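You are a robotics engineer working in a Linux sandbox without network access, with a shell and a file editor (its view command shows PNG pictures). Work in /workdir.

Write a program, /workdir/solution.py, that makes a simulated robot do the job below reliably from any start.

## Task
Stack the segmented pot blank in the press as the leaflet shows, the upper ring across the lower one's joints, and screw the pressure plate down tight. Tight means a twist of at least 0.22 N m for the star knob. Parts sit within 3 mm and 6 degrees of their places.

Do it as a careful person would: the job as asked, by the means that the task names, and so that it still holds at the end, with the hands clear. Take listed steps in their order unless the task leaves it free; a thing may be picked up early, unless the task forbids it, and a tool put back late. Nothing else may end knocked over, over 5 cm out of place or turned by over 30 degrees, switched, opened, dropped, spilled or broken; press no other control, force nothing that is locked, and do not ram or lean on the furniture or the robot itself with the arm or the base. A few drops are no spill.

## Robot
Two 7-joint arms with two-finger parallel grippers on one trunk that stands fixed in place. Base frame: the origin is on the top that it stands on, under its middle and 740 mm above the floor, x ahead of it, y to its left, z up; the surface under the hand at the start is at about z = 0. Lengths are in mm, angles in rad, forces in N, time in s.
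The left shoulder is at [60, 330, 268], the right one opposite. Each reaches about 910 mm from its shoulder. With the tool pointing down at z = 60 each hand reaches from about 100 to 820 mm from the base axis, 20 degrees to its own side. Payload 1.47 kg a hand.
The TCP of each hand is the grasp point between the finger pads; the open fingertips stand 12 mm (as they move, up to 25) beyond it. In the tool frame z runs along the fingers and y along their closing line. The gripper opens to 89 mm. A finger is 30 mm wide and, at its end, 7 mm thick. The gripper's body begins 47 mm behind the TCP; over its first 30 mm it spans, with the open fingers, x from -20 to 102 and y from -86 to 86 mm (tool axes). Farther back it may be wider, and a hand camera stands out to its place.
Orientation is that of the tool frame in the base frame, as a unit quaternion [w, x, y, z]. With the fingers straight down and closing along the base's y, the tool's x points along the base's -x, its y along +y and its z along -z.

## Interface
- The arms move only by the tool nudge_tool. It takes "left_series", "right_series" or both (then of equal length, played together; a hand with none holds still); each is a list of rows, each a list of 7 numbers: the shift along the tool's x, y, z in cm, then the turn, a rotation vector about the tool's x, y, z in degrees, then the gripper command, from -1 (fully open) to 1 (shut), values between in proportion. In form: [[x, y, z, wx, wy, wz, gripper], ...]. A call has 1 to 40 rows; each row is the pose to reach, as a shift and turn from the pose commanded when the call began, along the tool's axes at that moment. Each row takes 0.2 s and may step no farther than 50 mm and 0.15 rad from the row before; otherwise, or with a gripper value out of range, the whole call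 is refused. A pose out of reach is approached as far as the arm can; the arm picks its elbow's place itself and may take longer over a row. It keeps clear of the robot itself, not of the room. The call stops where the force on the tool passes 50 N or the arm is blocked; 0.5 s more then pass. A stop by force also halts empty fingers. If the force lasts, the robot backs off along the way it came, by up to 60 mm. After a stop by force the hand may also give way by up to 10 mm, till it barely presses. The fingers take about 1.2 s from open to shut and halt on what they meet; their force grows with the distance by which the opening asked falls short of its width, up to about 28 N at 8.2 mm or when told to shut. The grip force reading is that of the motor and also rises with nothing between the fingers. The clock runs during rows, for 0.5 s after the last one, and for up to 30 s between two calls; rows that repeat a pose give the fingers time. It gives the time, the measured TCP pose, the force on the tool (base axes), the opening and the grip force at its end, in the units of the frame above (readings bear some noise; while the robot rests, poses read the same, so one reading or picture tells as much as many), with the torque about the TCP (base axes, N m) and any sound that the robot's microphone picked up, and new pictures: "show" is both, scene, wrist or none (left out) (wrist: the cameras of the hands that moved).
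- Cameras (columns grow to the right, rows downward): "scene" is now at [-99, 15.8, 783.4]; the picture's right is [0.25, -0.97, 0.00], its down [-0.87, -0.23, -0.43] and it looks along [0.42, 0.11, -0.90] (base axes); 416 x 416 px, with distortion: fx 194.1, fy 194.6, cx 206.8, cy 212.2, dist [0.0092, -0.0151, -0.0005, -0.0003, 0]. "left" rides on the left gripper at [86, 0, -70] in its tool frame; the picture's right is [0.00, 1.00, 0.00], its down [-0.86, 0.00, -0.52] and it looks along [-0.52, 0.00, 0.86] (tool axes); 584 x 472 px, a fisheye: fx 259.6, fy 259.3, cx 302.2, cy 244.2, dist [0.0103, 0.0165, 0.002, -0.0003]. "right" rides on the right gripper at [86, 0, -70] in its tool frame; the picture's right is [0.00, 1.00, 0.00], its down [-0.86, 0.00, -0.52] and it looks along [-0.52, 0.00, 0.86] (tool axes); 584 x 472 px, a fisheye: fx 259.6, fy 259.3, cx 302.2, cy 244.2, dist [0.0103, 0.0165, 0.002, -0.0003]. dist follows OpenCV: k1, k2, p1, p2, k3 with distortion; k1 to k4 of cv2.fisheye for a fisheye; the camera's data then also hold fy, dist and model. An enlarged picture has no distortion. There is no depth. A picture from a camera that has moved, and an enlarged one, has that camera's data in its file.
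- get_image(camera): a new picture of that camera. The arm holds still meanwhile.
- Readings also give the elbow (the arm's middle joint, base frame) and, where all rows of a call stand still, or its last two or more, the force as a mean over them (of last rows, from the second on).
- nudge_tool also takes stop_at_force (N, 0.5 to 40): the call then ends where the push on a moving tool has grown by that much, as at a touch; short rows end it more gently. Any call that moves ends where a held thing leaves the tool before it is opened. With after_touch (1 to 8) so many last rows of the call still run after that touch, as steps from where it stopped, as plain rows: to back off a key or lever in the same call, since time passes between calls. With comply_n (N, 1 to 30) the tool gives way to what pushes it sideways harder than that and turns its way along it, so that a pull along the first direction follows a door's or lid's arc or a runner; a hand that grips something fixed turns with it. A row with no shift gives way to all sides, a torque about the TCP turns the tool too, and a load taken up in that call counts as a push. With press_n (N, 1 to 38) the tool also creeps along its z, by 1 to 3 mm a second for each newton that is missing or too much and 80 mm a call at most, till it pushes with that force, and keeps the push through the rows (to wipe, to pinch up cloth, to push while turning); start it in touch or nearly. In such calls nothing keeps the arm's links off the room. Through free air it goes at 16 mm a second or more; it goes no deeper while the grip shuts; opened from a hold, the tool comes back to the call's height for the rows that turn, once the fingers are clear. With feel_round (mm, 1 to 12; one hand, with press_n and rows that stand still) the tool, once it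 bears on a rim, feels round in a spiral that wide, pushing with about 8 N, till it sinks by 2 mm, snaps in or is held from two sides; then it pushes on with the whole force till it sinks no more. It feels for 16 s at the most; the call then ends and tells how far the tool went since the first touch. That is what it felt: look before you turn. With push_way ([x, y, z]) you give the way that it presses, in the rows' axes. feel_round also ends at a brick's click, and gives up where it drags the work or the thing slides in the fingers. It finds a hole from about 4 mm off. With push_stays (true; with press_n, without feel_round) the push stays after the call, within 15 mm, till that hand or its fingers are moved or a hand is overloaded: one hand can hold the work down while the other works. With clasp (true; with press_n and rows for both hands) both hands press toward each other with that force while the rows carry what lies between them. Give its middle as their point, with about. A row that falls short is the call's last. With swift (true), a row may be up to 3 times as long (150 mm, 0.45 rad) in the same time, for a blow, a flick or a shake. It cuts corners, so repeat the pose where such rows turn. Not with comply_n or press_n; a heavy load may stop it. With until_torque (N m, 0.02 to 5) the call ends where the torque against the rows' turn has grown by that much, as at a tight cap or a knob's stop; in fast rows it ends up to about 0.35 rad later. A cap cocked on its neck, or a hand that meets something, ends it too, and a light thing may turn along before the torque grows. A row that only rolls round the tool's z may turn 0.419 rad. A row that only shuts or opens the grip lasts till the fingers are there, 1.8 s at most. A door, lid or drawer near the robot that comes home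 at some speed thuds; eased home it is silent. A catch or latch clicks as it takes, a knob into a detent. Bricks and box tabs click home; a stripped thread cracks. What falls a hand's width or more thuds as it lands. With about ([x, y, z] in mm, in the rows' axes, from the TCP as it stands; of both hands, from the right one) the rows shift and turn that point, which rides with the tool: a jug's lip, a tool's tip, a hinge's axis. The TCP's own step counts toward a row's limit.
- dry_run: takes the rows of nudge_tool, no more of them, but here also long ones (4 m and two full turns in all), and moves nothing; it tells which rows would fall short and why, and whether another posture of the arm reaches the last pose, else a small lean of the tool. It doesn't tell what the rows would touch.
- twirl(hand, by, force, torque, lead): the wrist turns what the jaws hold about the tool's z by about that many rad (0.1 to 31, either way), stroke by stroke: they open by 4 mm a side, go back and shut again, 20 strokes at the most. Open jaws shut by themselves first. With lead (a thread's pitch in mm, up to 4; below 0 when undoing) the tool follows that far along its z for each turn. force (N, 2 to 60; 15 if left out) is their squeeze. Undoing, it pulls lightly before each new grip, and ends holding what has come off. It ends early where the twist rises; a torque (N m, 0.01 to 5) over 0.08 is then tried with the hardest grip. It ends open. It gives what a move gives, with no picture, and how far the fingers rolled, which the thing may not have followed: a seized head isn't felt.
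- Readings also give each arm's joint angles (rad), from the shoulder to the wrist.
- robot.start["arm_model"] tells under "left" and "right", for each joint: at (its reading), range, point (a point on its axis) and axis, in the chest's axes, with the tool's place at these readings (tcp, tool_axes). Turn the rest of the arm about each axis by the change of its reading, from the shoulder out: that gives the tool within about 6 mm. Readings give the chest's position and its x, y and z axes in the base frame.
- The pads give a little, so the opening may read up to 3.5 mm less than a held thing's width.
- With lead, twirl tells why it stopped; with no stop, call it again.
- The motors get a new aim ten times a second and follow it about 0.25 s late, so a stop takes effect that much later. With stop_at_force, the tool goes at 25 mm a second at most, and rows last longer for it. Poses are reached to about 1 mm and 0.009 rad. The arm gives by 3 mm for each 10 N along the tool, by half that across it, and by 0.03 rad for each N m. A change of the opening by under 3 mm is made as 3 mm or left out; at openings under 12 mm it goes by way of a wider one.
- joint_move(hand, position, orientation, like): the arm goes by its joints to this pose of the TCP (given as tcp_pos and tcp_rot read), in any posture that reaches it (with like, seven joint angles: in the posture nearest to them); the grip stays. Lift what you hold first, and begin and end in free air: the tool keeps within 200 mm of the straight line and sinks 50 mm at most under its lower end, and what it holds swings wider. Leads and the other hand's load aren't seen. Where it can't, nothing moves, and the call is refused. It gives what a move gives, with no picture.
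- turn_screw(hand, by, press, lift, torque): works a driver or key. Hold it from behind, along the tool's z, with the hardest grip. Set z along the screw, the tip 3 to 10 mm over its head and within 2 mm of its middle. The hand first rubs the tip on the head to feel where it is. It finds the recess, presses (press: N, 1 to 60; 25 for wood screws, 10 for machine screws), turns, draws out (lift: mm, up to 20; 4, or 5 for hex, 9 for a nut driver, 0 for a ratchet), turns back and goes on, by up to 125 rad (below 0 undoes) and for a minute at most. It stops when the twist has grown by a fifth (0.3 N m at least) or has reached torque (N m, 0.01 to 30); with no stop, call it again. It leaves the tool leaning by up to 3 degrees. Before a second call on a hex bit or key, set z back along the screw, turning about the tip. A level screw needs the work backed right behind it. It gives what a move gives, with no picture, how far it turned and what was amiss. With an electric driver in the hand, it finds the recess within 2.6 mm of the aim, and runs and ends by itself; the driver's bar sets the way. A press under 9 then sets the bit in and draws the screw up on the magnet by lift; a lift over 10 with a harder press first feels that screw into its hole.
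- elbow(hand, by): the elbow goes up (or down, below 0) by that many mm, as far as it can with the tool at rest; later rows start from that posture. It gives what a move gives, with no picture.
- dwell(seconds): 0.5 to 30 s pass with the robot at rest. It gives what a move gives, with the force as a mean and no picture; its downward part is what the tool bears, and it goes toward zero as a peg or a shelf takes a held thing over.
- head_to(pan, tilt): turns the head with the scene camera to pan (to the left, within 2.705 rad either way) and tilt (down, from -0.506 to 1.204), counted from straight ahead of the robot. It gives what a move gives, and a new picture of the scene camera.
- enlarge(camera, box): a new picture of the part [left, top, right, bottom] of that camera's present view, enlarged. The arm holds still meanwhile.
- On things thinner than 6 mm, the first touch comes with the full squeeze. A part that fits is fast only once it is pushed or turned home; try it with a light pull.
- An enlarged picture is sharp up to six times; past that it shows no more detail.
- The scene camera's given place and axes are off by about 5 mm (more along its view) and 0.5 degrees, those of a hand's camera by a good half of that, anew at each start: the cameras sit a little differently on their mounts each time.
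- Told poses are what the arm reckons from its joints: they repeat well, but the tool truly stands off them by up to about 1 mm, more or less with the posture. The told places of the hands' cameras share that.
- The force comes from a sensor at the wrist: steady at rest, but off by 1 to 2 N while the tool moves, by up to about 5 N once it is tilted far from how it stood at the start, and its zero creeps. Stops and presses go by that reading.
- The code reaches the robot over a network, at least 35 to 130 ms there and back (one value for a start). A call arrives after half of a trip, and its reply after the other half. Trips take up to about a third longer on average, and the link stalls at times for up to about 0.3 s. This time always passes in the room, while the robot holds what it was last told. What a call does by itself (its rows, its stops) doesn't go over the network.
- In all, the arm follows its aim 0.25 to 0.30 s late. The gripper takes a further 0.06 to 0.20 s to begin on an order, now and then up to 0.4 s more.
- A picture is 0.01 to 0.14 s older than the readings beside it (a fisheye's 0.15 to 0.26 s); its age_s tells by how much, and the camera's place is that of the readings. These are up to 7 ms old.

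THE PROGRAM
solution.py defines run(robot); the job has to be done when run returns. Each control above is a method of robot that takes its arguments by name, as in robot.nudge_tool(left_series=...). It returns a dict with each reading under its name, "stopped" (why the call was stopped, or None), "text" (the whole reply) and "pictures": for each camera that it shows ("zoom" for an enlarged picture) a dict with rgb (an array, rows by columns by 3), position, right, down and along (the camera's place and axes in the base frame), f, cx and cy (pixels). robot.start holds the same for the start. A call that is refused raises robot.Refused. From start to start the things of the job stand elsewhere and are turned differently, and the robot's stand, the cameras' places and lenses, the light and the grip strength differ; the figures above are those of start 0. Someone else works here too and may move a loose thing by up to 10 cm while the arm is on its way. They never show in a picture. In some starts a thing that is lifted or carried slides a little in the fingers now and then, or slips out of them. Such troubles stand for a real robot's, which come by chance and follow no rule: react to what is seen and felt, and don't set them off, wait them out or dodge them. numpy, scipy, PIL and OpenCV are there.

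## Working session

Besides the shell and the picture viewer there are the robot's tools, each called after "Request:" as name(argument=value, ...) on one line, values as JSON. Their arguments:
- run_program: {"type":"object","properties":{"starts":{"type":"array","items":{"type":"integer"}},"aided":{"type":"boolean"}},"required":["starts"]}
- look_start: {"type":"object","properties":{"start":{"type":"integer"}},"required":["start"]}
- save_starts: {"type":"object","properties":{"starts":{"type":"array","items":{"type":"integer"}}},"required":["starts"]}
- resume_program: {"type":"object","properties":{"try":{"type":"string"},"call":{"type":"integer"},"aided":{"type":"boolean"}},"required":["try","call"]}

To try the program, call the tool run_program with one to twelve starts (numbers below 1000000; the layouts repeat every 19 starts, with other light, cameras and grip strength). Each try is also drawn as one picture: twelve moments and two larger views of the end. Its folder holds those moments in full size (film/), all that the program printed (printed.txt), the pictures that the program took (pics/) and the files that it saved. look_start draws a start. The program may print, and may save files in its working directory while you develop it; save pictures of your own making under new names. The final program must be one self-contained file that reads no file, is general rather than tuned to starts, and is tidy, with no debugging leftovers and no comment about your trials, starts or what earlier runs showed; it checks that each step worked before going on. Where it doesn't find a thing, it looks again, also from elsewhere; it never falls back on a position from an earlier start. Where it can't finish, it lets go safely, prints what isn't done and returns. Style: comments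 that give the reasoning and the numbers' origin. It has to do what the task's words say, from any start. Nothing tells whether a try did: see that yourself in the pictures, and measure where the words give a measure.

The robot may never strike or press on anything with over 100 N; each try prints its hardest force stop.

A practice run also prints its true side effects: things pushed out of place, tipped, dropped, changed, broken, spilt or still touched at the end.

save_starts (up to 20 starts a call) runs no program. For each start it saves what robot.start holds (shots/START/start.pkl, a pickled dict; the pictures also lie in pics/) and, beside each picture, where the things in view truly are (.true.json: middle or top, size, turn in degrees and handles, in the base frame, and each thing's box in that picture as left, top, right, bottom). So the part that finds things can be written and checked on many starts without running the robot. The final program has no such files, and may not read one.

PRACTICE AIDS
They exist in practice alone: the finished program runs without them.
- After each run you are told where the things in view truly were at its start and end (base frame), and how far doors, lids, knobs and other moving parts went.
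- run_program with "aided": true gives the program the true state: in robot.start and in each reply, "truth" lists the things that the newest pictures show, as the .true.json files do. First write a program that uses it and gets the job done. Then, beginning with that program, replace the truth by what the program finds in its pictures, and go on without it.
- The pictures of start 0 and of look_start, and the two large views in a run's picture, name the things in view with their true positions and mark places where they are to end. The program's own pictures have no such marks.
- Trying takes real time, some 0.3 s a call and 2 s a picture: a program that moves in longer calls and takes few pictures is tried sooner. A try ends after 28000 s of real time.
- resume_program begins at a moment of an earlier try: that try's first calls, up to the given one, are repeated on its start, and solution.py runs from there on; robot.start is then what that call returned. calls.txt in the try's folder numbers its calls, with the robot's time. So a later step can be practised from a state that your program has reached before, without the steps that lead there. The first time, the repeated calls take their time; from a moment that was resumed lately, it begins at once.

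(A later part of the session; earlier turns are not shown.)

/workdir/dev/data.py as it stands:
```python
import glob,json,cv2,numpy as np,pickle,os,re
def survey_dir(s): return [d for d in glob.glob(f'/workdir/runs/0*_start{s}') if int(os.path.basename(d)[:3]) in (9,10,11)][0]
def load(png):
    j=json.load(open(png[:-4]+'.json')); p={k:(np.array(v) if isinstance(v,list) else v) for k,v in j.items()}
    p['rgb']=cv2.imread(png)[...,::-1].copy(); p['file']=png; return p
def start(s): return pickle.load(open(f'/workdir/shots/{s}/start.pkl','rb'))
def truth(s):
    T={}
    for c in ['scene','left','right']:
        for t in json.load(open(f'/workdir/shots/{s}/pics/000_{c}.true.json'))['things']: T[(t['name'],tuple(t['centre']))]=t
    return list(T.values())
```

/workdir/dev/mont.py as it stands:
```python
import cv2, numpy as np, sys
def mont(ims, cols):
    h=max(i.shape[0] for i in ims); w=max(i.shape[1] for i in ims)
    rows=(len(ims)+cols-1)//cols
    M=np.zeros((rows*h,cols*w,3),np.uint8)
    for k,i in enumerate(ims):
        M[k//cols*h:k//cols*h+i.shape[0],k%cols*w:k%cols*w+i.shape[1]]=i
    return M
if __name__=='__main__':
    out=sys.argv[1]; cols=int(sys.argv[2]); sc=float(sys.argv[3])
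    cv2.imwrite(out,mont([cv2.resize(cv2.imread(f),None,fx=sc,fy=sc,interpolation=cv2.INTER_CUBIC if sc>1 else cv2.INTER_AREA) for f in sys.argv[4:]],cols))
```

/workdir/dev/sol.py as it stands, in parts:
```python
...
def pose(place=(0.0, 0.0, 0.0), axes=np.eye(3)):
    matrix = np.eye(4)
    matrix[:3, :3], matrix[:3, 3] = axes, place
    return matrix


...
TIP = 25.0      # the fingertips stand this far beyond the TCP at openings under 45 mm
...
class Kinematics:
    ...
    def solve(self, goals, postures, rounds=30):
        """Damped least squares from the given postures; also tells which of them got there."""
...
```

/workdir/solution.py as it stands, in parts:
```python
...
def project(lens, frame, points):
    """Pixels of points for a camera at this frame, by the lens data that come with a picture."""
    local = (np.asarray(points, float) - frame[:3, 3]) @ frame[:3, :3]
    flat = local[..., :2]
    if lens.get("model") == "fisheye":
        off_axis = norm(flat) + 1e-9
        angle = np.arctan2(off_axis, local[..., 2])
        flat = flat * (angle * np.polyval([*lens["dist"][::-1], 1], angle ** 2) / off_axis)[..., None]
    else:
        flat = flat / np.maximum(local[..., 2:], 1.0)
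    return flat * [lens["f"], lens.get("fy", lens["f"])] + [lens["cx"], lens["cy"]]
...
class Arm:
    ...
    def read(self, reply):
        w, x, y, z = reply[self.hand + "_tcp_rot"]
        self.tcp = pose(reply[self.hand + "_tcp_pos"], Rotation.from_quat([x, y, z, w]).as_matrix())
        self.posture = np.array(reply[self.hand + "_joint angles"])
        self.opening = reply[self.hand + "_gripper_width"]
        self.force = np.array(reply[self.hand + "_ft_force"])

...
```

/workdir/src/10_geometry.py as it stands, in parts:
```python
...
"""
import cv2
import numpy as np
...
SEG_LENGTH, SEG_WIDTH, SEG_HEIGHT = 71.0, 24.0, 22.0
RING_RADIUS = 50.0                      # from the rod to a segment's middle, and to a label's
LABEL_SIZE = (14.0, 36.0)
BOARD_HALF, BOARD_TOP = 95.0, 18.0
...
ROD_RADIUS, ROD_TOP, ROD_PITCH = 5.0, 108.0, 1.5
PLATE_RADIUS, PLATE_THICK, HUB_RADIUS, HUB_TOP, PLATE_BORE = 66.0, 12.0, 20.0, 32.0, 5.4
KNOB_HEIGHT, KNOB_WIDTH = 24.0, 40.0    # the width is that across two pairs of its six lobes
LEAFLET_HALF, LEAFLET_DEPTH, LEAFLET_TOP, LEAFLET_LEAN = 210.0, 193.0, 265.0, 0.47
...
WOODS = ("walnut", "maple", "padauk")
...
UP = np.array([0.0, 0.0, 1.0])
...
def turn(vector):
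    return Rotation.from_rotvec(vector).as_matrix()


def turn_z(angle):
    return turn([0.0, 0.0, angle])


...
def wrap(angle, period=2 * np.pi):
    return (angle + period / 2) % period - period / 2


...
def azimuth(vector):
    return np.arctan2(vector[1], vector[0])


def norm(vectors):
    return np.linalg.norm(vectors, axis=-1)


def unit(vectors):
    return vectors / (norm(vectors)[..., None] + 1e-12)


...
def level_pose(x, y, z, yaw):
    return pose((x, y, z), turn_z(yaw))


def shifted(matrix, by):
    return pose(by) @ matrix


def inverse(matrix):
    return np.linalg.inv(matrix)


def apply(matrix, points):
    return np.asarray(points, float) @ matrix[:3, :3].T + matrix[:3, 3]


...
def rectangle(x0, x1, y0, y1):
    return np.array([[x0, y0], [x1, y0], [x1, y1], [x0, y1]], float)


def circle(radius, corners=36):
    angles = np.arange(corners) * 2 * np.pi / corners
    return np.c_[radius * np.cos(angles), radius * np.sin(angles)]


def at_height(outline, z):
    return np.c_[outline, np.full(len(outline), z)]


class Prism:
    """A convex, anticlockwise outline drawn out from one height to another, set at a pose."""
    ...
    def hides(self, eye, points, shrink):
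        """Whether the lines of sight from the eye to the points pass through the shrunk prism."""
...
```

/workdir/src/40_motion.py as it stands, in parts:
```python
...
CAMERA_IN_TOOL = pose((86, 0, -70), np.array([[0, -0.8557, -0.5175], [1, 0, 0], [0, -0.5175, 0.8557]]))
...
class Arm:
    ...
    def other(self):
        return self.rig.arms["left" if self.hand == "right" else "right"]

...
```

View /workdir/dev/m.png

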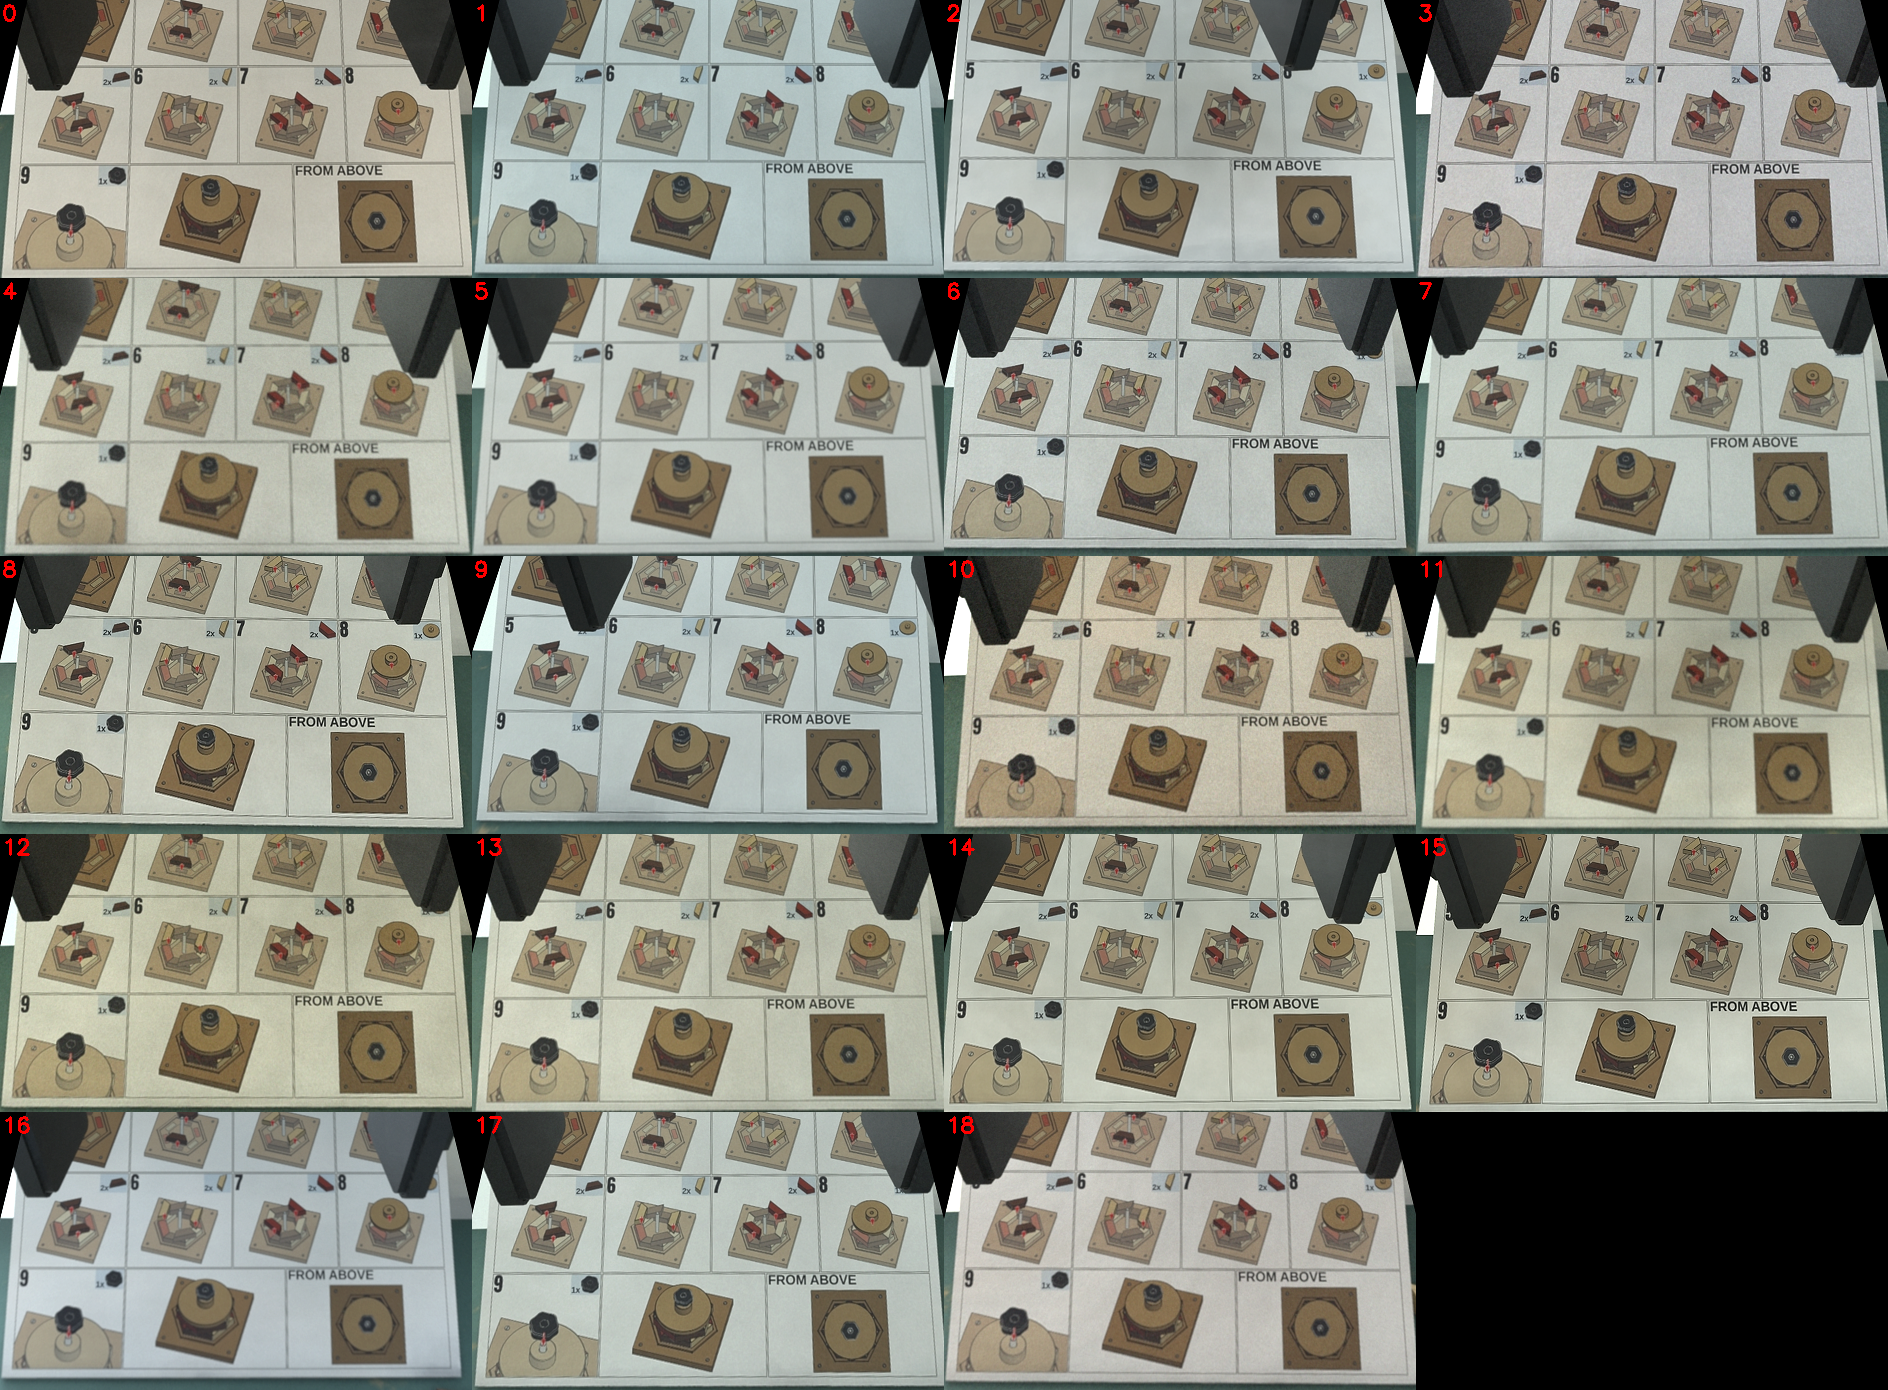

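```bash
cd /workdir
cat > dev/build.sh <<'EOF'
#!/bin/bash
# build.sh [extra files appended]
cd /workdir
python - "$@" <<'PY'
import sys,glob
parts=[open(f).read().strip('\n') for f in sorted(glob.glob('src/[0-9]*.py'))]
text='\n\n\n'.join(parts)+'\n'
open('dev/sol.py','w').write(text)
text+=''.join('\n\n'+open(f).read() for f in sys.argv[1:])
compile(text,'solution.py','exec')
open('solution.py','w').write(text)
PY
EOF
chmod +x dev/build.sh; dev/build.sh dev/t_survey.py; python - <<'EOF'
import sys; sys.path.insert(0,'dev')
from data import *
from sol import *
np.set_printoptions(precision=2,suppress=True,linewidth=170)
R={}
for s in range(19):
    T=truth(s)
    for f in sorted(glob.glob(survey_dir(s)+'/pics/0*_[lr]*.png'))[2:]:
        p=load(f); F=pose(p['position'],np.c_[p['right'],p['down'],p['along']])
        im=np.log(cv2.GaussianBlur(p['rgb'].astype('f'),(0,0),1)+4)
        a=im[...,0]-im[...,1]; b=im[...,2]-im[...,1]; l=im[...,1]
        ok=l>np.log(30); lo=np.percentile(a[ok],8); m=ok&(a<lo+.12)
        ref=np.array([np.median(x[m]) for x in (a,b,l)])
        R.setdefault('bench',[]).append([*ref,a[m].std(),m.mean()])
        for t in T:
            c=np.array(t['centre'],float); c[2]=22
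            if 'knob' in t['name']: c[0]+=13
            if 'plate' in t['name']: c[0]+=45; c[2]=12
            u,v=project(p,F,c).round().astype(int)
            if 100<u<480 and 20<v<280 and 'leaf' not in t['name']:
                R.setdefault(t['name'],[]).append(np.array([x[v,u] for x in (a,b,l)])-ref)
for k,v in R.items():
    print(k,len(v)); print(np.percentile(v,[0,3,50,97,100],axis=0).T)
print(T[0])
EOF
```

```text
bench 76
[[-0.32 -0.3  -0.25 -0.21 -0.19]
 [-0.18 -0.17 -0.07  0.01  0.03]
 [ 4.17  4.32  4.63  4.8   4.83]
 [ 0.02  0.02  0.02  0.04  0.05]
 [ 0.19  0.2   0.44  0.53  0.53]]
walnut segment 128
[[ 0.34  0.36  0.41  0.47  0.51]
 [-0.15 -0.13 -0.04 -0.    0.03]
 [-0.58 -0.44 -0.18  0.11  0.17]]
maple segment 139
[[ 0.21  0.25  0.32  0.34  0.36]
 [-0.22 -0.19 -0.16 -0.03  0.06]
 [ 0.45  0.51  0.7   0.86  0.9 ]]
padauk segment 142
[[ 0.75  0.76  0.87  0.98  1.  ]
 [-0.2  -0.14 -0.06 -0.01  0.01]
 [-0.55 -0.47 -0.23  0.03  0.09]]
pressure plate 26
[[ 0.35  0.35  0.38  0.4   0.41]
 [-0.31 -0.3  -0.26 -0.22 -0.21]
 [ 0.24  0.25  0.39  0.51  0.52]]
star knob 33
[[ 0.12  0.14  0.19  0.22  0.23]
 [ 0.04  0.06  0.1   0.13  0.14]
 [-0.71 -0.6  -0.39 -0.13  0.05]]
steel spike 2
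[[ 0.42  0.42  0.43  0.44  0.44]
 [-0.27 -0.27 -0.25 -0.23 -0.22]
 [-0.17 -0.15  0.02  0.2   0.21]]
{'name': 'walnut segment', 'centre': [426.0, 363.0, 11.0], 'size': [71.0, 24.0, 22.0], 'yaw': 49.0, 'tilt': 0, 'foot_top_z': [0.0, 22.0], 'box': [524, 195, 544, 225]}
```

```bash
cd /workdir && python - <<'EOF'
import sys; sys.path.insert(0,'dev')
from data import *
from sol import *
from mont import mont
out=[]
for s,k in ((10,2),(4,2),(16,3),(2,4),(11,4),(3,2)):
    f=sorted(glob.glob(survey_dir(s)+'/pics/0*_[lr]*.png'))[k]
    p=load(f)
    im=np.log(cv2.GaussianBlur(p['rgb'].astype('f'),(0,0),1)+4)
    a=im[...,0]-im[...,1]; b=im[...,2]-im[...,1]; l=im[...,1]
    ok=l>np.log(30); lo=np.percentile(a[ok],8); m=ok&(a<lo+.12)
    a,b,l=[x-np.median(x[m]) for x in (a,b,l)]
    wood=(a>0.2)&(b<0.4*a-0.08)
    dark=(a+b>0.15)&(l<-0.1)&~wood
    o=np.zeros_like(p['rgb']); o[wood]=(0,200,255); o[dark]=(255,100,0)
    out+= [p['rgb'][:330,40:540,::-1],o[:330,40:540]]
cv2.imwrite('dev/m.png',mont(out,4))
EOF
```

```text
(no output)
```

View /workdir/dev/m.png

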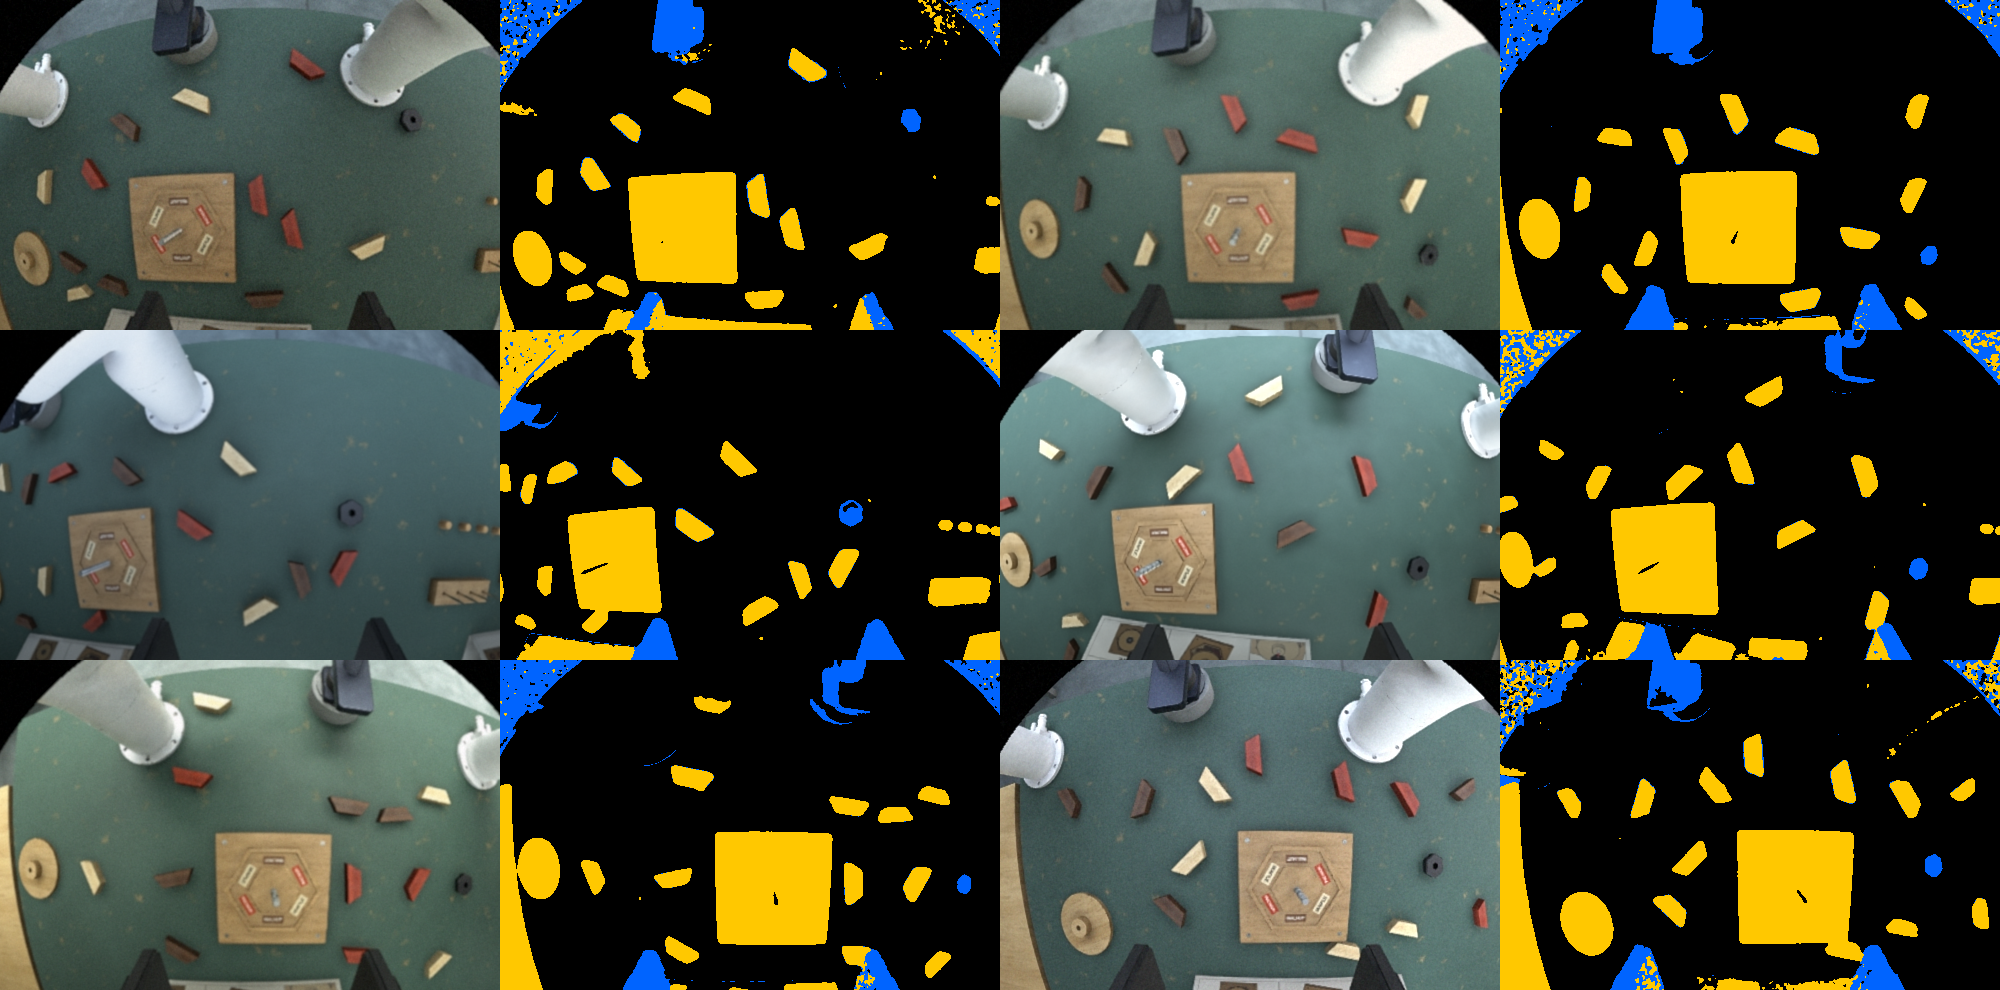

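```bash
cd /workdir && cat > src/15_shapes.py <<'EOF'
# ------------------------------------------------------------------------------------------------
# The shapes of the things
# ------------------------------------------------------------------------------------------------
BEVEL = 0.8     # the wood's edges are eased: its outline shows this far from the top and the bottom


def straight_edges(outline, z, spacing):
    """Rows of a point and a direction along the outline's sides, sparing the corners."""
    corners = at_height(outline, z)
    rows = []
    for a, b in zip(corners, np.roll(corners, -1, axis=0)):
        length = norm(b - a)
        steps = np.linspace(2.5, length - 2.5, int(length / spacing) + 1)
        rows.append(np.c_[a + steps[:, None] * unit(b - a), np.tile(unit(b - a), (len(steps), 1))])
    return np.vstack(rows)


def round_edges(outline, z):
    return np.c_[at_height(outline, z), at_height(unit(np.roll(outline, -1, 0) - np.roll(outline, 1, 0)), 0.0)]


def six_lobes(radius, swing, corners):
    return circle(1.0, corners) * (radius + swing * np.cos(np.arange(corners) * 12 * np.pi / corners))[:, None]


def hexagon(apothem):
    return circle(apothem / np.cos(np.pi / 6), 6) @ turn_z(np.pi / 6)[:2, :2].T


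class Shape:
    """A thing in its own frame: its bulk, its clear edges, and the turn after which it repeats."""

    def __init__(self, solids, edges, period, rests=(np.eye(4),)):
        self.solids, self.edges, self.period, self.rests = solids, np.vstack(edges), period, rests

    def at(self, frame):
        return [solid.moved(frame) for solid in self.solids]


# A segment lies along its x with the long side towards -y. One that fell may rest on a side.
SHORT_HALF = SEG_LENGTH / 2 - SEG_WIDTH * np.tan(np.pi / 6)
TRAPEZOID = np.array([[-SEG_LENGTH / 2, -SEG_WIDTH / 2], [SEG_LENGTH / 2, -SEG_WIDTH / 2],
                      [SHORT_HALF, SEG_WIDTH / 2], [-SHORT_HALF, SEG_WIDTH / 2]])
SEGMENT = Shape(
    [Prism(TRAPEZOID, 0, SEG_HEIGHT)],
    [straight_edges(TRAPEZOID, z, 2.5) for z in (BEVEL, SEG_HEIGHT - BEVEL)], 2 * np.pi,
    [np.eye(4)] + [pose((0, side * SEG_HEIGHT / 2, SEG_WIDTH / 2), turn([side * np.pi / 2, 0, 0])) for side in (1, -1)])

PLATE = Shape(
    [Prism(circle(PLATE_RADIUS), 0, PLATE_THICK), Prism(circle(HUB_RADIUS, 24), PLATE_THICK, HUB_TOP)],
    [round_edges(circle(PLATE_RADIUS, 72), z) for z in (BEVEL, PLATE_THICK - BEVEL)]
    + [round_edges(circle(HUB_RADIUS, 36), HUB_TOP - BEVEL), round_edges(circle(PLATE_BORE, 18), HUB_TOP)], 0.01)

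KNOB = Shape(
    [Prism(circle(KNOB_WIDTH / 2 / np.cos(np.pi / 6), 6), 0, KNOB_HEIGHT)],
    [round_edges(six_lobes(19.9, 1.0, 60), KNOB_HEIGHT), round_edges(six_lobes(6.5, 0.3, 24), KNOB_HEIGHT)], np.pi / 3)

# The press's frame lies on the bench under the rod, with x towards a walnut label.
BOARD_OUTLINE = rectangle(-BOARD_HALF, BOARD_HALF, -BOARD_HALF, BOARD_HALF)
LABEL_EDGES = straight_edges(rectangle(-0.5, 0.5, -0.5, 0.5) * LABEL_SIZE + [RING_RADIUS, 0], BOARD_TOP, 6)
PRESS = Shape(
    [Prism(BOARD_OUTLINE, 0, BOARD_TOP), Prism(circle(ROD_RADIUS, 12), BOARD_TOP, ROD_TOP)],
    [straight_edges(BOARD_OUTLINE * (1 - 0.4 / BOARD_HALF), BOARD_TOP - 1.2, 6),
     round_edges(circle(ROD_RADIUS - 1, 16), ROD_TOP)]
    + [LABEL_EDGES @ np.kron(np.eye(2), turn_z(i * np.pi / 3).T) for i in range(6)], np.pi / 2)

# The leaflet is a tent of card; its frame lies at the middle of the front foot, with x to the back.
SIDEWAYS = pose(axes=np.array([[0, 0, 1], [1, 0, 0], [0, 1, 0]]))       # draws an outline in y and z out along x
LEAFLET = Prism(np.array([[-LEAFLET_DEPTH, 0], [0, 0], [-LEAFLET_TOP * np.tan(LEAFLET_LEAN), LEAFLET_TOP],
                          [-LEAFLET_DEPTH, LEAFLET_TOP]]), -LEAFLET_HALF, LEAFLET_HALF,
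                pose(axes=turn_z(np.pi / 2)) @ SIDEWAYS)


class Part:
    """A loose part: its name (a wood, plate or knob), where it was last seen, and how well."""

    def __init__(self, name, frame, doubt=0.0):
        self.name, self.frame, self.doubt = name, frame, doubt
        self.shape = {"plate": PLATE, "knob": KNOB}.get(name, SEGMENT)

    @property
    def middle(self):
        return apply(self.frame, UP * self.shape.solids[-1].top / 2)

    @property
    def flat(self):
        return self.frame[2, 2] > 0.9

    def solids(self):
        return self.shape.at(self.frame)
EOF
cat > src/20_vision.py <<'EOF'
# ------------------------------------------------------------------------------------------------
# Seeing
# ------------------------------------------------------------------------------------------------
# A colour is told by three logs of ratios to the green bench's, which takes out the camera's cast
# and the light: red over green, blue over green, and green alone. Shade moves the last one most,
# so it counts less.
COLOURS = {"walnut": (0.41, -0.04, -0.2), "maple": (0.32, -0.16, 0.7), "padauk": (0.87, -0.06, -0.25),
           "plate": (0.38, -0.26, 0.4), "knob": (0.19, 0.1, -0.4)}
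COLOUR_WEIGHTS = np.array([1.0, 1.0, 0.3])
FIELD_OF_VIEW = 1.0         # the fisheye's picture fades out this far off its axis


def project(lens, frame, points):
    """Pixels of points for a camera at this frame, by the lens data that come with a picture."""
    local = (np.asarray(points, float) - frame[:3, 3]) @ frame[:3, :3]
    flat = local[..., :2]
    if lens.get("model") == "fisheye":
        off_axis = norm(flat) + 1e-9
        angle = np.arctan2(off_axis, local[..., 2])
        flat = flat * (angle * np.polyval([*lens["dist"][::-1], 1], angle ** 2) / off_axis)[..., None]
    else:
        flat = flat / np.maximum(local[..., 2:], 1.0)
    return flat * [lens["f"], lens.get("fy", lens["f"])] + [lens["cx"], lens["cy"]]


def hand_solids(tcp, opening):
    """What of the hand stands in its camera's view, with 1.5 mm to spare."""
    tip = np.interp(opening, (45, 70, 89), (TIP, 20, 12)) + 1.5
    inner = opening / 2 - 1.5
    finger = Prism(np.array([[inner, -60], [inner + 35, -60], [inner + 10, tip], [inner, tip]]), -16.5, 16.5, SIDEWAYS)
    body = Prism(rectangle(-20, 36, -70, 70), -130, -45)
    return [solid.moved(tcp) for solid in (finger, finger.moved(level_pose(0, 0, 0, np.pi)), body)]


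class View:
    """A picture from a hand's camera, with where that camera truly was."""

    def __init__(self, picture, mount, hand):
        axes = Rotation.from_matrix(np.c_[picture["right"], picture["down"], picture["along"]]).as_matrix()
        self.lens, self.told, self.mount, self.hand = picture, pose(picture["position"], axes), mount, hand
        self.smooth = cv2.GaussianBlur(picture["rgb"].astype(np.float32), (0, 0), 1.0)
        self.roots = np.sqrt(self.smooth)       # has about the same grain in the dark as in the light

    @property
    def frame(self):
        return self.told @ self.mount

    @property
    def eye(self):
        return self.frame[:3, 3]

    def pixels(self, points):
        return project(self.lens, self.frame, points)

    def sample(self, image, points):
        pixels = self.pixels(points).astype(np.float32)
        flat = pixels.reshape(len(pixels), -1, 2)
        values = cv2.remap(image, flat[..., 0], flat[..., 1], cv2.INTER_LINEAR, borderMode=cv2.BORDER_REPLICATE)
        return values.reshape(pixels.shape[:-1] + image.shape[2:])

    def point_at(self, pixel, z):
        """Where the line of sight through a fisheye's pixel meets that height."""
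        lens = self.lens
        flat = (pixel - [lens["cx"], lens["cy"]]) / [lens["f"], lens["fy"]]
        angle = norm(flat)
        for _ in range(4):
            angle = norm(flat) / np.polyval([*lens["dist"][::-1], 1], min(angle, 1.5) ** 2)
        ray = self.frame[:3, :3] @ np.r_[unit(flat) * np.sin(angle), np.cos(angle)]
        return self.eye + ray * (z - self.eye[2]) / min(ray[2], -1e-3)

    def shows(self, points, solids=()):
        pixels, size = self.pixels(points), self.smooth.shape[1::-1]
        shown = ((pixels > 3) & (pixels < np.subtract(size, 4))).all(1)
        shown &= unit(points - self.eye) @ self.frame[:3, 2] > np.cos(FIELD_OF_VIEW)
        for solid in [*self.hand, *solids]:
            shown &= ~solid.hides(self.eye, points, 0.4)
        return shown

    @cached_property
    def colours(self):
        """The picture as ratios to the bench, which is the least red of all that is lit."""
        red, green, blue = np.moveaxis(np.log(self.smooth + 4), 2, 0)
        logs = np.dstack([red - green, blue - green, green])
        lit = logs[green > np.log(30)]
        return logs - np.median(lit[lit[:, 0] < np.percentile(lit[:, 0], 6) + 0.1], axis=0)

    def cover(self, solids, margin):
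        """A mask of the pixels that the solids take up, widened by that many pixels."""
        mask = np.zeros(self.smooth.shape[:2], np.uint8)
        for solid in solids:
            corners = solid.corners()
            between = np.linspace(corners, np.roll(corners, 1, axis=0), 8).reshape(-1, 3)   # lines bend in a fisheye
            if (unit(between - self.eye) @ self.frame[:3, 2]).min() > -0.3:
                hull = cv2.convexHull(np.round(self.pixels(between)).astype(np.int32))
                cv2.fillConvexPoly(mask, hull, 1)
                cv2.polylines(mask, [hull], True, 1, 2 * margin + 1)
        return mask > 0

    def edge_planes(self, points, directions, reach):
        """Looks for an edge within reach across each point; gives its plane of sight and contrast."""
        across = unit(np.cross(points - self.eye, directions))
        pixel = norm(points - self.eye) / self.lens["f"]            # in mm, at each point
        reach = np.maximum(reach, 2 * pixel)
        steps = np.linspace(-1, 1, 2 * int(np.clip((reach / pixel).max() * 1.5, 4, 30)) + 1)
        offsets = reach[:, None] * steps
        line = points[:, None] + offsets[..., None] * across[:, None]
        half = (across * pixel[:, None])[:, None]
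        jumps = sum(self.sample(self.roots, place + half) - self.sample(self.roots, place - half)
                    for place in (line + 0.8 * i * directions[:, None] for i in (-1, 0, 1))) / 3
        jumps = norm(jumps)
        best = np.clip((jumps * np.exp(-0.5 * steps ** 2)).argmax(1), 1, len(steps) - 2)
        rows = np.arange(len(points))
        before, peak, after = (jumps[rows, best + i] for i in (-1, 0, 1))
        between = np.clip(0.5 * (before - after) / np.minimum(before - 2 * peak + after, -1e-6), -1, 1)
        found = points + (offsets[rows, best] + between * reach * (steps[1] - steps[0]))[:, None] * across
        return unit(np.cross(found - self.eye, directions)), np.where(peak >= np.maximum(before, after), peak, 0.0)


def fit_edges(views, shape, guess, spreads, reaches, solids=(), mount_spreads=(1e-6,) * 6):
    """Moves a shape until its edges lie on those in the pictures.

    The spreads tell how far the guess may be off, along and about its own axes; with those of the
    mount, the camera's seat on the hand is fitted too. The edges are looked for within each of the
    reaches in turn. Gives the frame, and the share of the edges in sight that were found in place.
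    """
    frame, moved, share = guess, np.zeros(12), 0.0
    stiffness = np.diag(1 / np.r_[spreads, mount_spreads] ** 2)
    for reach in reaches:
        sights, in_sight = [], 0
        for view in views:
            edges = shape.edges[view.shows(apply(frame, shape.edges[:, :3]), [*shape.at(frame), *solids])]
            in_sight += len(edges)
            if len(edges):
                normals, contrast = view.edge_planes(apply(frame, edges[:, :3]), edges[:, 3:] @ frame[:3, :3].T, reach)
                clear = contrast > 0.2          # a few times the grain
                sights.append((view, edges[clear, :3], normals[clear] @ view.frame[:3, :3]))
        if sum(len(points) for _, points, _ in sights) < 12:
            return frame, 0.0
        for _ in range(5):
            errors, rates = [], []
            for view, points, normals in sights:
                to_camera = inverse(view.frame) @ frame
                seen, own_normals = apply(to_camera, points), normals @ to_camera[:3, :3]
                errors.append((seen * normals).sum(1))
                rates.append(np.c_[own_normals, np.cross(points, own_normals), -normals, np.cross(normals, seen)])
            errors, rates = np.concatenate(errors), np.vstack(rates)
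            # Wrong edges count less and less; neighbouring points err alike, hence the 1 mm each.
            weighed = rates.T / (1 + (errors / (0.3 * reach)) ** 2)
            step = -np.linalg.solve(weighed @ rates + stiffness, weighed @ errors + stiffness @ moved)
            moved += step
            frame = frame @ pose(step[:3], turn(step[3:6]))
            for view in views:
                view.mount = view.mount @ pose(step[6:9], turn(step[9:]))
        share = (np.abs(errors) < 0.8).sum() / in_sight
    return frame, share


def blobs(view, mask):
    """The outlines, in pixels, of the mask's patches that are about convex."""
    mask = cv2.morphologyEx(mask.astype(np.uint8), cv2.MORPH_OPEN, np.ones((3, 3), np.uint8))
    for contour in cv2.findContours(mask, cv2.RETR_EXTERNAL, cv2.CHAIN_APPROX_SIMPLE)[0]:
        if cv2.contourArea(contour) > max(40, 0.7 * cv2.contourArea(cv2.convexHull(contour))):
            yield contour[:, 0].astype(float)


def match_outline(view, outline, shape, floor=0.0):
    """The frame at which a shape best makes that outline, and the misfit in mm.

    Two convex outlines are compared by how far they reach in each direction. A shift and an even
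    swelling, which blur makes, are taken out of the difference; the rest is the misfit.
    """
    ways = circle(1.0, 24)
    basis = np.c_[ways, np.ones(len(ways))]
    spans = (outline @ ways.T).max(0) + 0.5
    centre = np.linalg.lstsq(basis, spans, rcond=None)[0][:2]
    half_height = shape.solids[0].top / 2
    middle = view.point_at(centre, floor + half_height)
    pixel = norm(middle - view.eye) / view.lens["f"]
    corners = np.vstack([solid.corners() for solid in shape.solids if solid.top < ROD_TOP])
    frames = np.array([level_pose(*middle[:2], floor, yaw) @ rest
                       for rest in shape.rests for yaw in np.arange(0, shape.period, np.radians(3))])
    placed = np.einsum("njk,ck->ncj", frames[:, :3, :3], corners) + frames[:, None, :3, 3]
    differences = spans - (view.pixels(placed) @ ways.T).max(1)
    fits = differences @ np.linalg.pinv(basis).T
    fits[:, 2] = np.clip(fits[:, 2], -0.5, 1.5)
    misfits = np.sqrt(((differences - fits @ basis.T) ** 2).mean(1)) * pixel
    misfits *= np.where(frames[:, 2, 2] > 0.9, 1.0, 1.3)        # lying flat is much the likeliest
    best = misfits.argmin()
    return shifted(frames[best], view.point_at(centre + fits[best, :2], middle[2]) - middle), misfits[best]


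def wood_mask(view):
    red, blue, _ = np.moveaxis(view.colours, 2, 0)
    return (red > 0.2) & (blue < 0.4 * red - 0.08)      # warm: white and grey things have more blue


def colour_name(colour, names):
    return min(names, key=lambda name: norm((colour - COLOURS[name]) * COLOUR_WEIGHTS))


def top_colour(view, frame, solids=()):
    """The colour of a segment's upper face, where it is in sight."""
    x, y = np.meshgrid(np.linspace(-18, 18, 13), (-5, 0, 5))
    points = Part(WOODS[0], frame).middle + np.outer(x, frame[:3, 0]) + np.outer(y, np.cross(UP, frame[:3, 0]))
    points[:, 2] += SEG_HEIGHT / 2
    points = points[view.shows(points, solids)]
    return np.median(view.sample(view.colours, points), axis=0) if len(points) > 3 else None


def find_parts(view, hidden):
    """The loose parts that a whole fisheye picture shows on the bench, outside the hidden solids."""
    red, blue, green = np.moveaxis(view.colours, 2, 0)
    free = ~view.cover(hidden, 1)
    wood = wood_mask(view) & free
    dark = (red + blue + 0.25 * np.minimum(-green, 0.6) > 0.22) & (green < 0.1) & ~wood & free
    # Parts that touch make one patch, so each colour is tried by itself as well.
    tries = [(wood, SEGMENT), (wood, PLATE), (dark, KNOB), (wood & (red > 0.6), SEGMENT),
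             (wood & (green > 0.2), SEGMENT), (wood & (green > 0.2), PLATE), (wood & (red < 0.6) & (green < 0.2), SEGMENT)]
    parts = []
    for mask, shape in tries:
        for outline in blobs(view, mask):
            frame, misfit = match_outline(view, outline, shape)
            pixel = norm(frame[:3, 3] - view.eye) / view.lens["f"]
            corners = shape.solids[0].moved(frame).corners()
            if misfit > 1.3 + 0.7 * pixel or pixel > 3 or view.shows(corners).mean() < 0.75:
                continue
            name = "plate" if shape is PLATE else "knob"
            if shape is SEGMENT:
                colour = top_colour(view, frame)
                name = None if colour is None else colour_name(colour, WOODS)
            part = Part(name, frame, misfit + pixel)
            if name and all(norm(part.middle - other.middle) > 20 for other in parts):
                parts.append(part)
    return parts


def find_press(views):
    """The press's frame: the board by its outline, then its quarter turn by the labels' colours."""
    matches = [(*match_outline(view, outline, PRESS), view) for view in views
               for outline in blobs(view, wood_mask(view)) if len(outline) > 12]
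    # A segment that lies against the board spoils its outline by some mm; the edges then tell.
    for frame, _, view in sorted((match for match in matches if match[1] < 10), key=lambda match: match[1]):
        frame, _ = fit_edges([view], PRESS, frame, (20, 20, 3, 0.01, 0.01, 0.2), (16, 8, 4))
        misfits = []
        for quarter in range(4):
            turned = frame @ level_pose(0, 0, 0, quarter * np.pi / 2)
            spots = [[apply(turned @ level_pose(0, 0, BOARD_TOP, i * np.pi / 3), (RING_RADIUS + x, y, 0))
                      for x in (-4, 4) for y in (-12, -4, 4, 12)] for i in range(6)]
            colours = np.median(view.sample(view.colours, np.array(spots)), axis=1)
            misfits.append((norm((colours - [COLOURS[wood] for wood in WOODS * 2]) * COLOUR_WEIGHTS).mean(), turned))
        misfit, frame = min(misfits, key=lambda entry: entry[0])
        if misfit < 0.25:
            return fit_edges([view], PRESS, level_pose(*frame[:2, 3], 0, azimuth(frame[:3, 0])),
                             (5, 5, 1e-3, 1e-5, 1e-5, 0.05), (4, 2))[0]
    return None


def find_leaflet(views, press):
    """The leaflet's frame, by the line behind the press where the green bench turns into paper."""
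    cell = 3.0
    xs, ys = press[0, 3] + np.arange(90, 340, cell), press[1, 3] + np.arange(-450, 450, cell)
    points = np.dstack([*np.meshgrid(xs, ys), np.zeros((len(ys), len(xs)))])
    votes = np.zeros(points.shape[:2])
    for view in views:
        red, blue, green = np.moveaxis(view.sample(view.colours, points), 2, 0)
        paper, bench = (red > 0.1) & (blue > -0.04) & (green > 0.0), np.abs(red) < 0.1
        votes += (1.0 * paper - bench) * view.shows(points.reshape(-1, 3)).reshape(votes.shape)
    votes = np.clip(votes, -1, 1)
    x, y = np.meshgrid(np.arange(-20, 21) * cell, np.arange(-85, 86) * cell)
    best = (0.0, None)
    for yaw in np.radians(np.arange(-10, 10.1, 1)):
        back, along = x * np.cos(yaw) + y * np.sin(yaw), np.abs(y * np.cos(yaw) - x * np.sin(yaw))
        strip = (back > 0) & (back < 8)         # the blank margin under the drawings
        groups = (strip & (along < LEAFLET_HALF), (back < 0) & (back > -8) & (along < LEAFLET_HALF),
                  strip & (along > LEAFLET_HALF) & (along < LEAFLET_HALF + 40))
        kernel = (groups[0] * 1.0 - groups[1] - groups[2]) / sum(group.sum() for group in groups)
        scores = cv2.filter2D(votes, -1, kernel, borderType=cv2.BORDER_CONSTANT)
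        if scores.max() > best[0]:
            best = (scores.max(), level_pose(*points.reshape(-1, 3)[scores.argmax()], yaw))
    return best[1] if best[0] > 0.5 else None
EOF
sed -i 's/^import cv2$/from functools import cached_property\n\nimport cv2/' src/10_geometry.py
dev/build.sh dev/t_survey.py
cat > dev/t_detect.py <<'EOF'
import sys,time; sys.path.insert(0,'/workdir/dev')
from data import *
from sol import *
np.set_printoptions(precision=2,suppress=True,linewidth=170)
def mkview(p,opening=88.8,mount=np.eye(4)):
    v=View(p,mount,[]); v.hand=hand_solids(v.told@inverse(CAMERA_IN_TOOL),opening); return v
def short(n): return {'pressure plate':'plate','star knob':'knob'}.get(n,n.split()[0])
if __name__=='__main__':
  PR={}
  for s in range(19):
    T=truth(s); t0=time.time()
    V=[mkview(load(f)) for f in sorted(glob.glob(survey_dir(s)+'/pics/0*_[lr]*.png'))]
    press=find_press(V); t1=time.time()
    if press is None: print(s,'NO PRESS'); continue
    PR[s]=press
    leaf=find_leaflet(V,press); L=[t for t in T if t['name']=='leaflet'][0]; t2=time.time()
    print(s,'press',press[:2,3],round(np.degrees(azimuth(press[:3,0])),1),'leaf',None if leaf is None else (leaf[:2,3]-np.array(L['centre'][:2])+[96.5,0],round(np.degrees(azimuth(leaf[:3,0]))-L['yaw']-90)),end=' ')
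    seen={}; false=[]
    for k,v in enumerate(V):
        for p in find_parts(v,PRESS.at(press)):
            i=int(np.argmin([norm(p.middle[:2]-t['centre'][:2]) for t in T])); t=T[i]
            e=norm(p.middle[:2]-t['centre'][:2]); da=np.degrees(wrap(azimuth(p.frame[:3,0])-np.radians(t['yaw']),p.shape.period))
            if e>15 or short(t['name'])!=p.name: false.append((k,p.name,p.middle[:2].round().tolist(),round(p.doubt,1))); continue
            seen.setdefault(i,[]).append((p.doubt,e,da,p.flat))
    best=[min(v) for v in seen.values()]
    print('miss',[(short(t['name']),t['centre'][:2]) for i,t in enumerate(T) if i not in seen and short(t['name']) in COLOURS],'false',false,'maxerr %.1f %.0f'%(max(b[1] for b in best),max(abs(b[2]) for b in best)),'side',sum(not b[3] for b in best),'t %.1f %.1f %.1f'%(t1-t0,t2-t1,time.time()-t2))
  pickle.dump(PR,open('dev/presses.pkl','wb'))
EOF
python dev/t_detect.py
```

```text
0 press [345.97 185.57] -0.1 leaf (array([-2.53, -5.43]), 0) miss [] false [(5, 'knob', [653.0, 9.0], np.float64(5.9))] maxerr 7.8 3 side 0 t 0.3 0.1 1.7
1 press [349.    40.06] -179.9 leaf (array([-0.5 ,  3.06]), 0) miss [] false [(1, 'walnut', [693.0, 35.0], np.float64(5.1))] maxerr 3.7 3 side 0 t 0.3 0.1 2.3
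2 press [ 349.5  -306.51] 0.0 leaf (array([-3.  , -2.51]), 0) miss [] false [(0, 'walnut', [599.0, -589.0], np.float64(5.6)), (4, 'walnut', [277.0, 480.0], np.float64(5.9)), (5, 'padauk', [445.0, 95.0], np.float64(4.0))] maxerr 5.8 3 side 0 t 0.3 0.1 2.4
3 NO PRESS
4 press [347.67  90.7 ] 0.5 leaf (array([-3.83, -4.3 ]), 0) miss [] false [(4, 'walnut', [514.0, 440.0], np.float64(5.3))] maxerr 7.1 5 side 0 t 0.3 0.1 1.8
5 press [346.68 186.4 ] 1.0 leaf (array([-0.82, -0.6 ]), 0) miss [] false [(1, 'maple', [683.0, 161.0], np.float64(4.5)), (3, 'walnut', [272.0, 975.0], np.float64(5.6)), (4, 'maple', [687.0, 54.0], np.float64(4.5))] maxerr 5.6 6 side 0 t 0.2 0.1 1.8
6 press [347.4    6.36] -2.9 leaf (array([ 1.9 , -1.64]), 0) miss [] false [] maxerr 9.1 3 side 0 t 0.3 0.1 1.8
7 NO PRESS
8 press [354.3   93.23] -0.3 leaf (array([ 2.8 , 10.23]), 0) miss [] false [(3, 'walnut', [694.0, 278.0], np.float64(5.3)), (3, 'maple', [592.0, 903.0], np.float64(4.3))] maxerr 6.9 3 side 0 t 0.3 0.1 1.8
9 press [341.98 185.22] -179.9 leaf (array([ 1.48, -1.78]), 0) miss [] false [] maxerr 5.2 2 side 0 t 0.3 0.1 2.1
10 press [350.53 -10.86] -0.1 leaf (array([-0.97, -4.86]), 0) miss [] false [] maxerr 6.0 4 side 0 t 0.2 0.1 1.7
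11 press [ 349.86 -109.76] 0.1 leaf (array([ 0.36, -3.76]), 0) miss [('maple', [18.0, -221.0])] false [(2, 'walnut', [276.0, 679.0], np.float64(5.7)), (2, 'walnut', [357.0, 756.0], np.float64(6.2))] maxerr 4.4 3 side 0 t 0.3 0.1 1.6
12 press [349.32 -11.67] -0.6 leaf (array([1.82, 1.33]), 0) miss [] false [] maxerr 4.4 7 side 0 t 0.3 0.1 1.7
13 press [298.82  39.03] 0.4 leaf (array([-0.68, -1.97]), 0) miss [] false [(0, 'walnut', [729.0, 10.0], np.float64(4.7)), (1, 'padauk', [440.0, 312.0], np.float64(4.5)), (5, 'walnut', [629.0, -24.0], np.float64(5.9))] maxerr 6.2 2 side 0 t 0.3 0.1 1.8
14 press [295.81  46.59] 0.2 leaf (array([-3.69, 13.59]), -1) miss [('knob', [32.0, 239.0])] false [(2, 'maple', [401.0, -398.0], np.float64(4.3))] maxerr 9.4 3 side 0 t 0.2 0.1 1.8
15 press [344.28  87.78] -179.9 leaf (array([-1.22,  0.78]), 1) miss [] false [] maxerr 7.5 3 side 0 t 0.2 0.1 1.7
16 NO PRESS
17 press [354.    74.28] 12.3 leaf (array([-2.5 ,  5.28]), 0) miss [('padauk', [474.0, 18.0]), ('walnut', [352.0, -26.0])] false [(0, 'maple', [894.0, -101.0], np.float64(5.4)), (1, 'walnut', [693.0, 79.0], np.float64(5.1)), (3, 'maple', [590.0, 910.0], np.float64(5.7))] maxerr 8.8 8 side 0 t 0.2 0.1 1.7
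18 press [351.16 187.97] 0.1 leaf (array([4.66, 5.97]), 0) miss [] false [(0, 'walnut', [920.0, 402.0], np.float64(4.6)), (3, 'walnut', [479.0, -64.0], np.float64(4.2)), (3, 'padauk', [339.0, -11.0], np.float64(3.7)), (3, 'walnut', [314.0, -117.0], np.float64(4.0)), (3, 'walnut', [274.0, 975.0], np.float64(5.6))] maxerr 10.0 6 side 0 t 0.2 0.1 1.5
```

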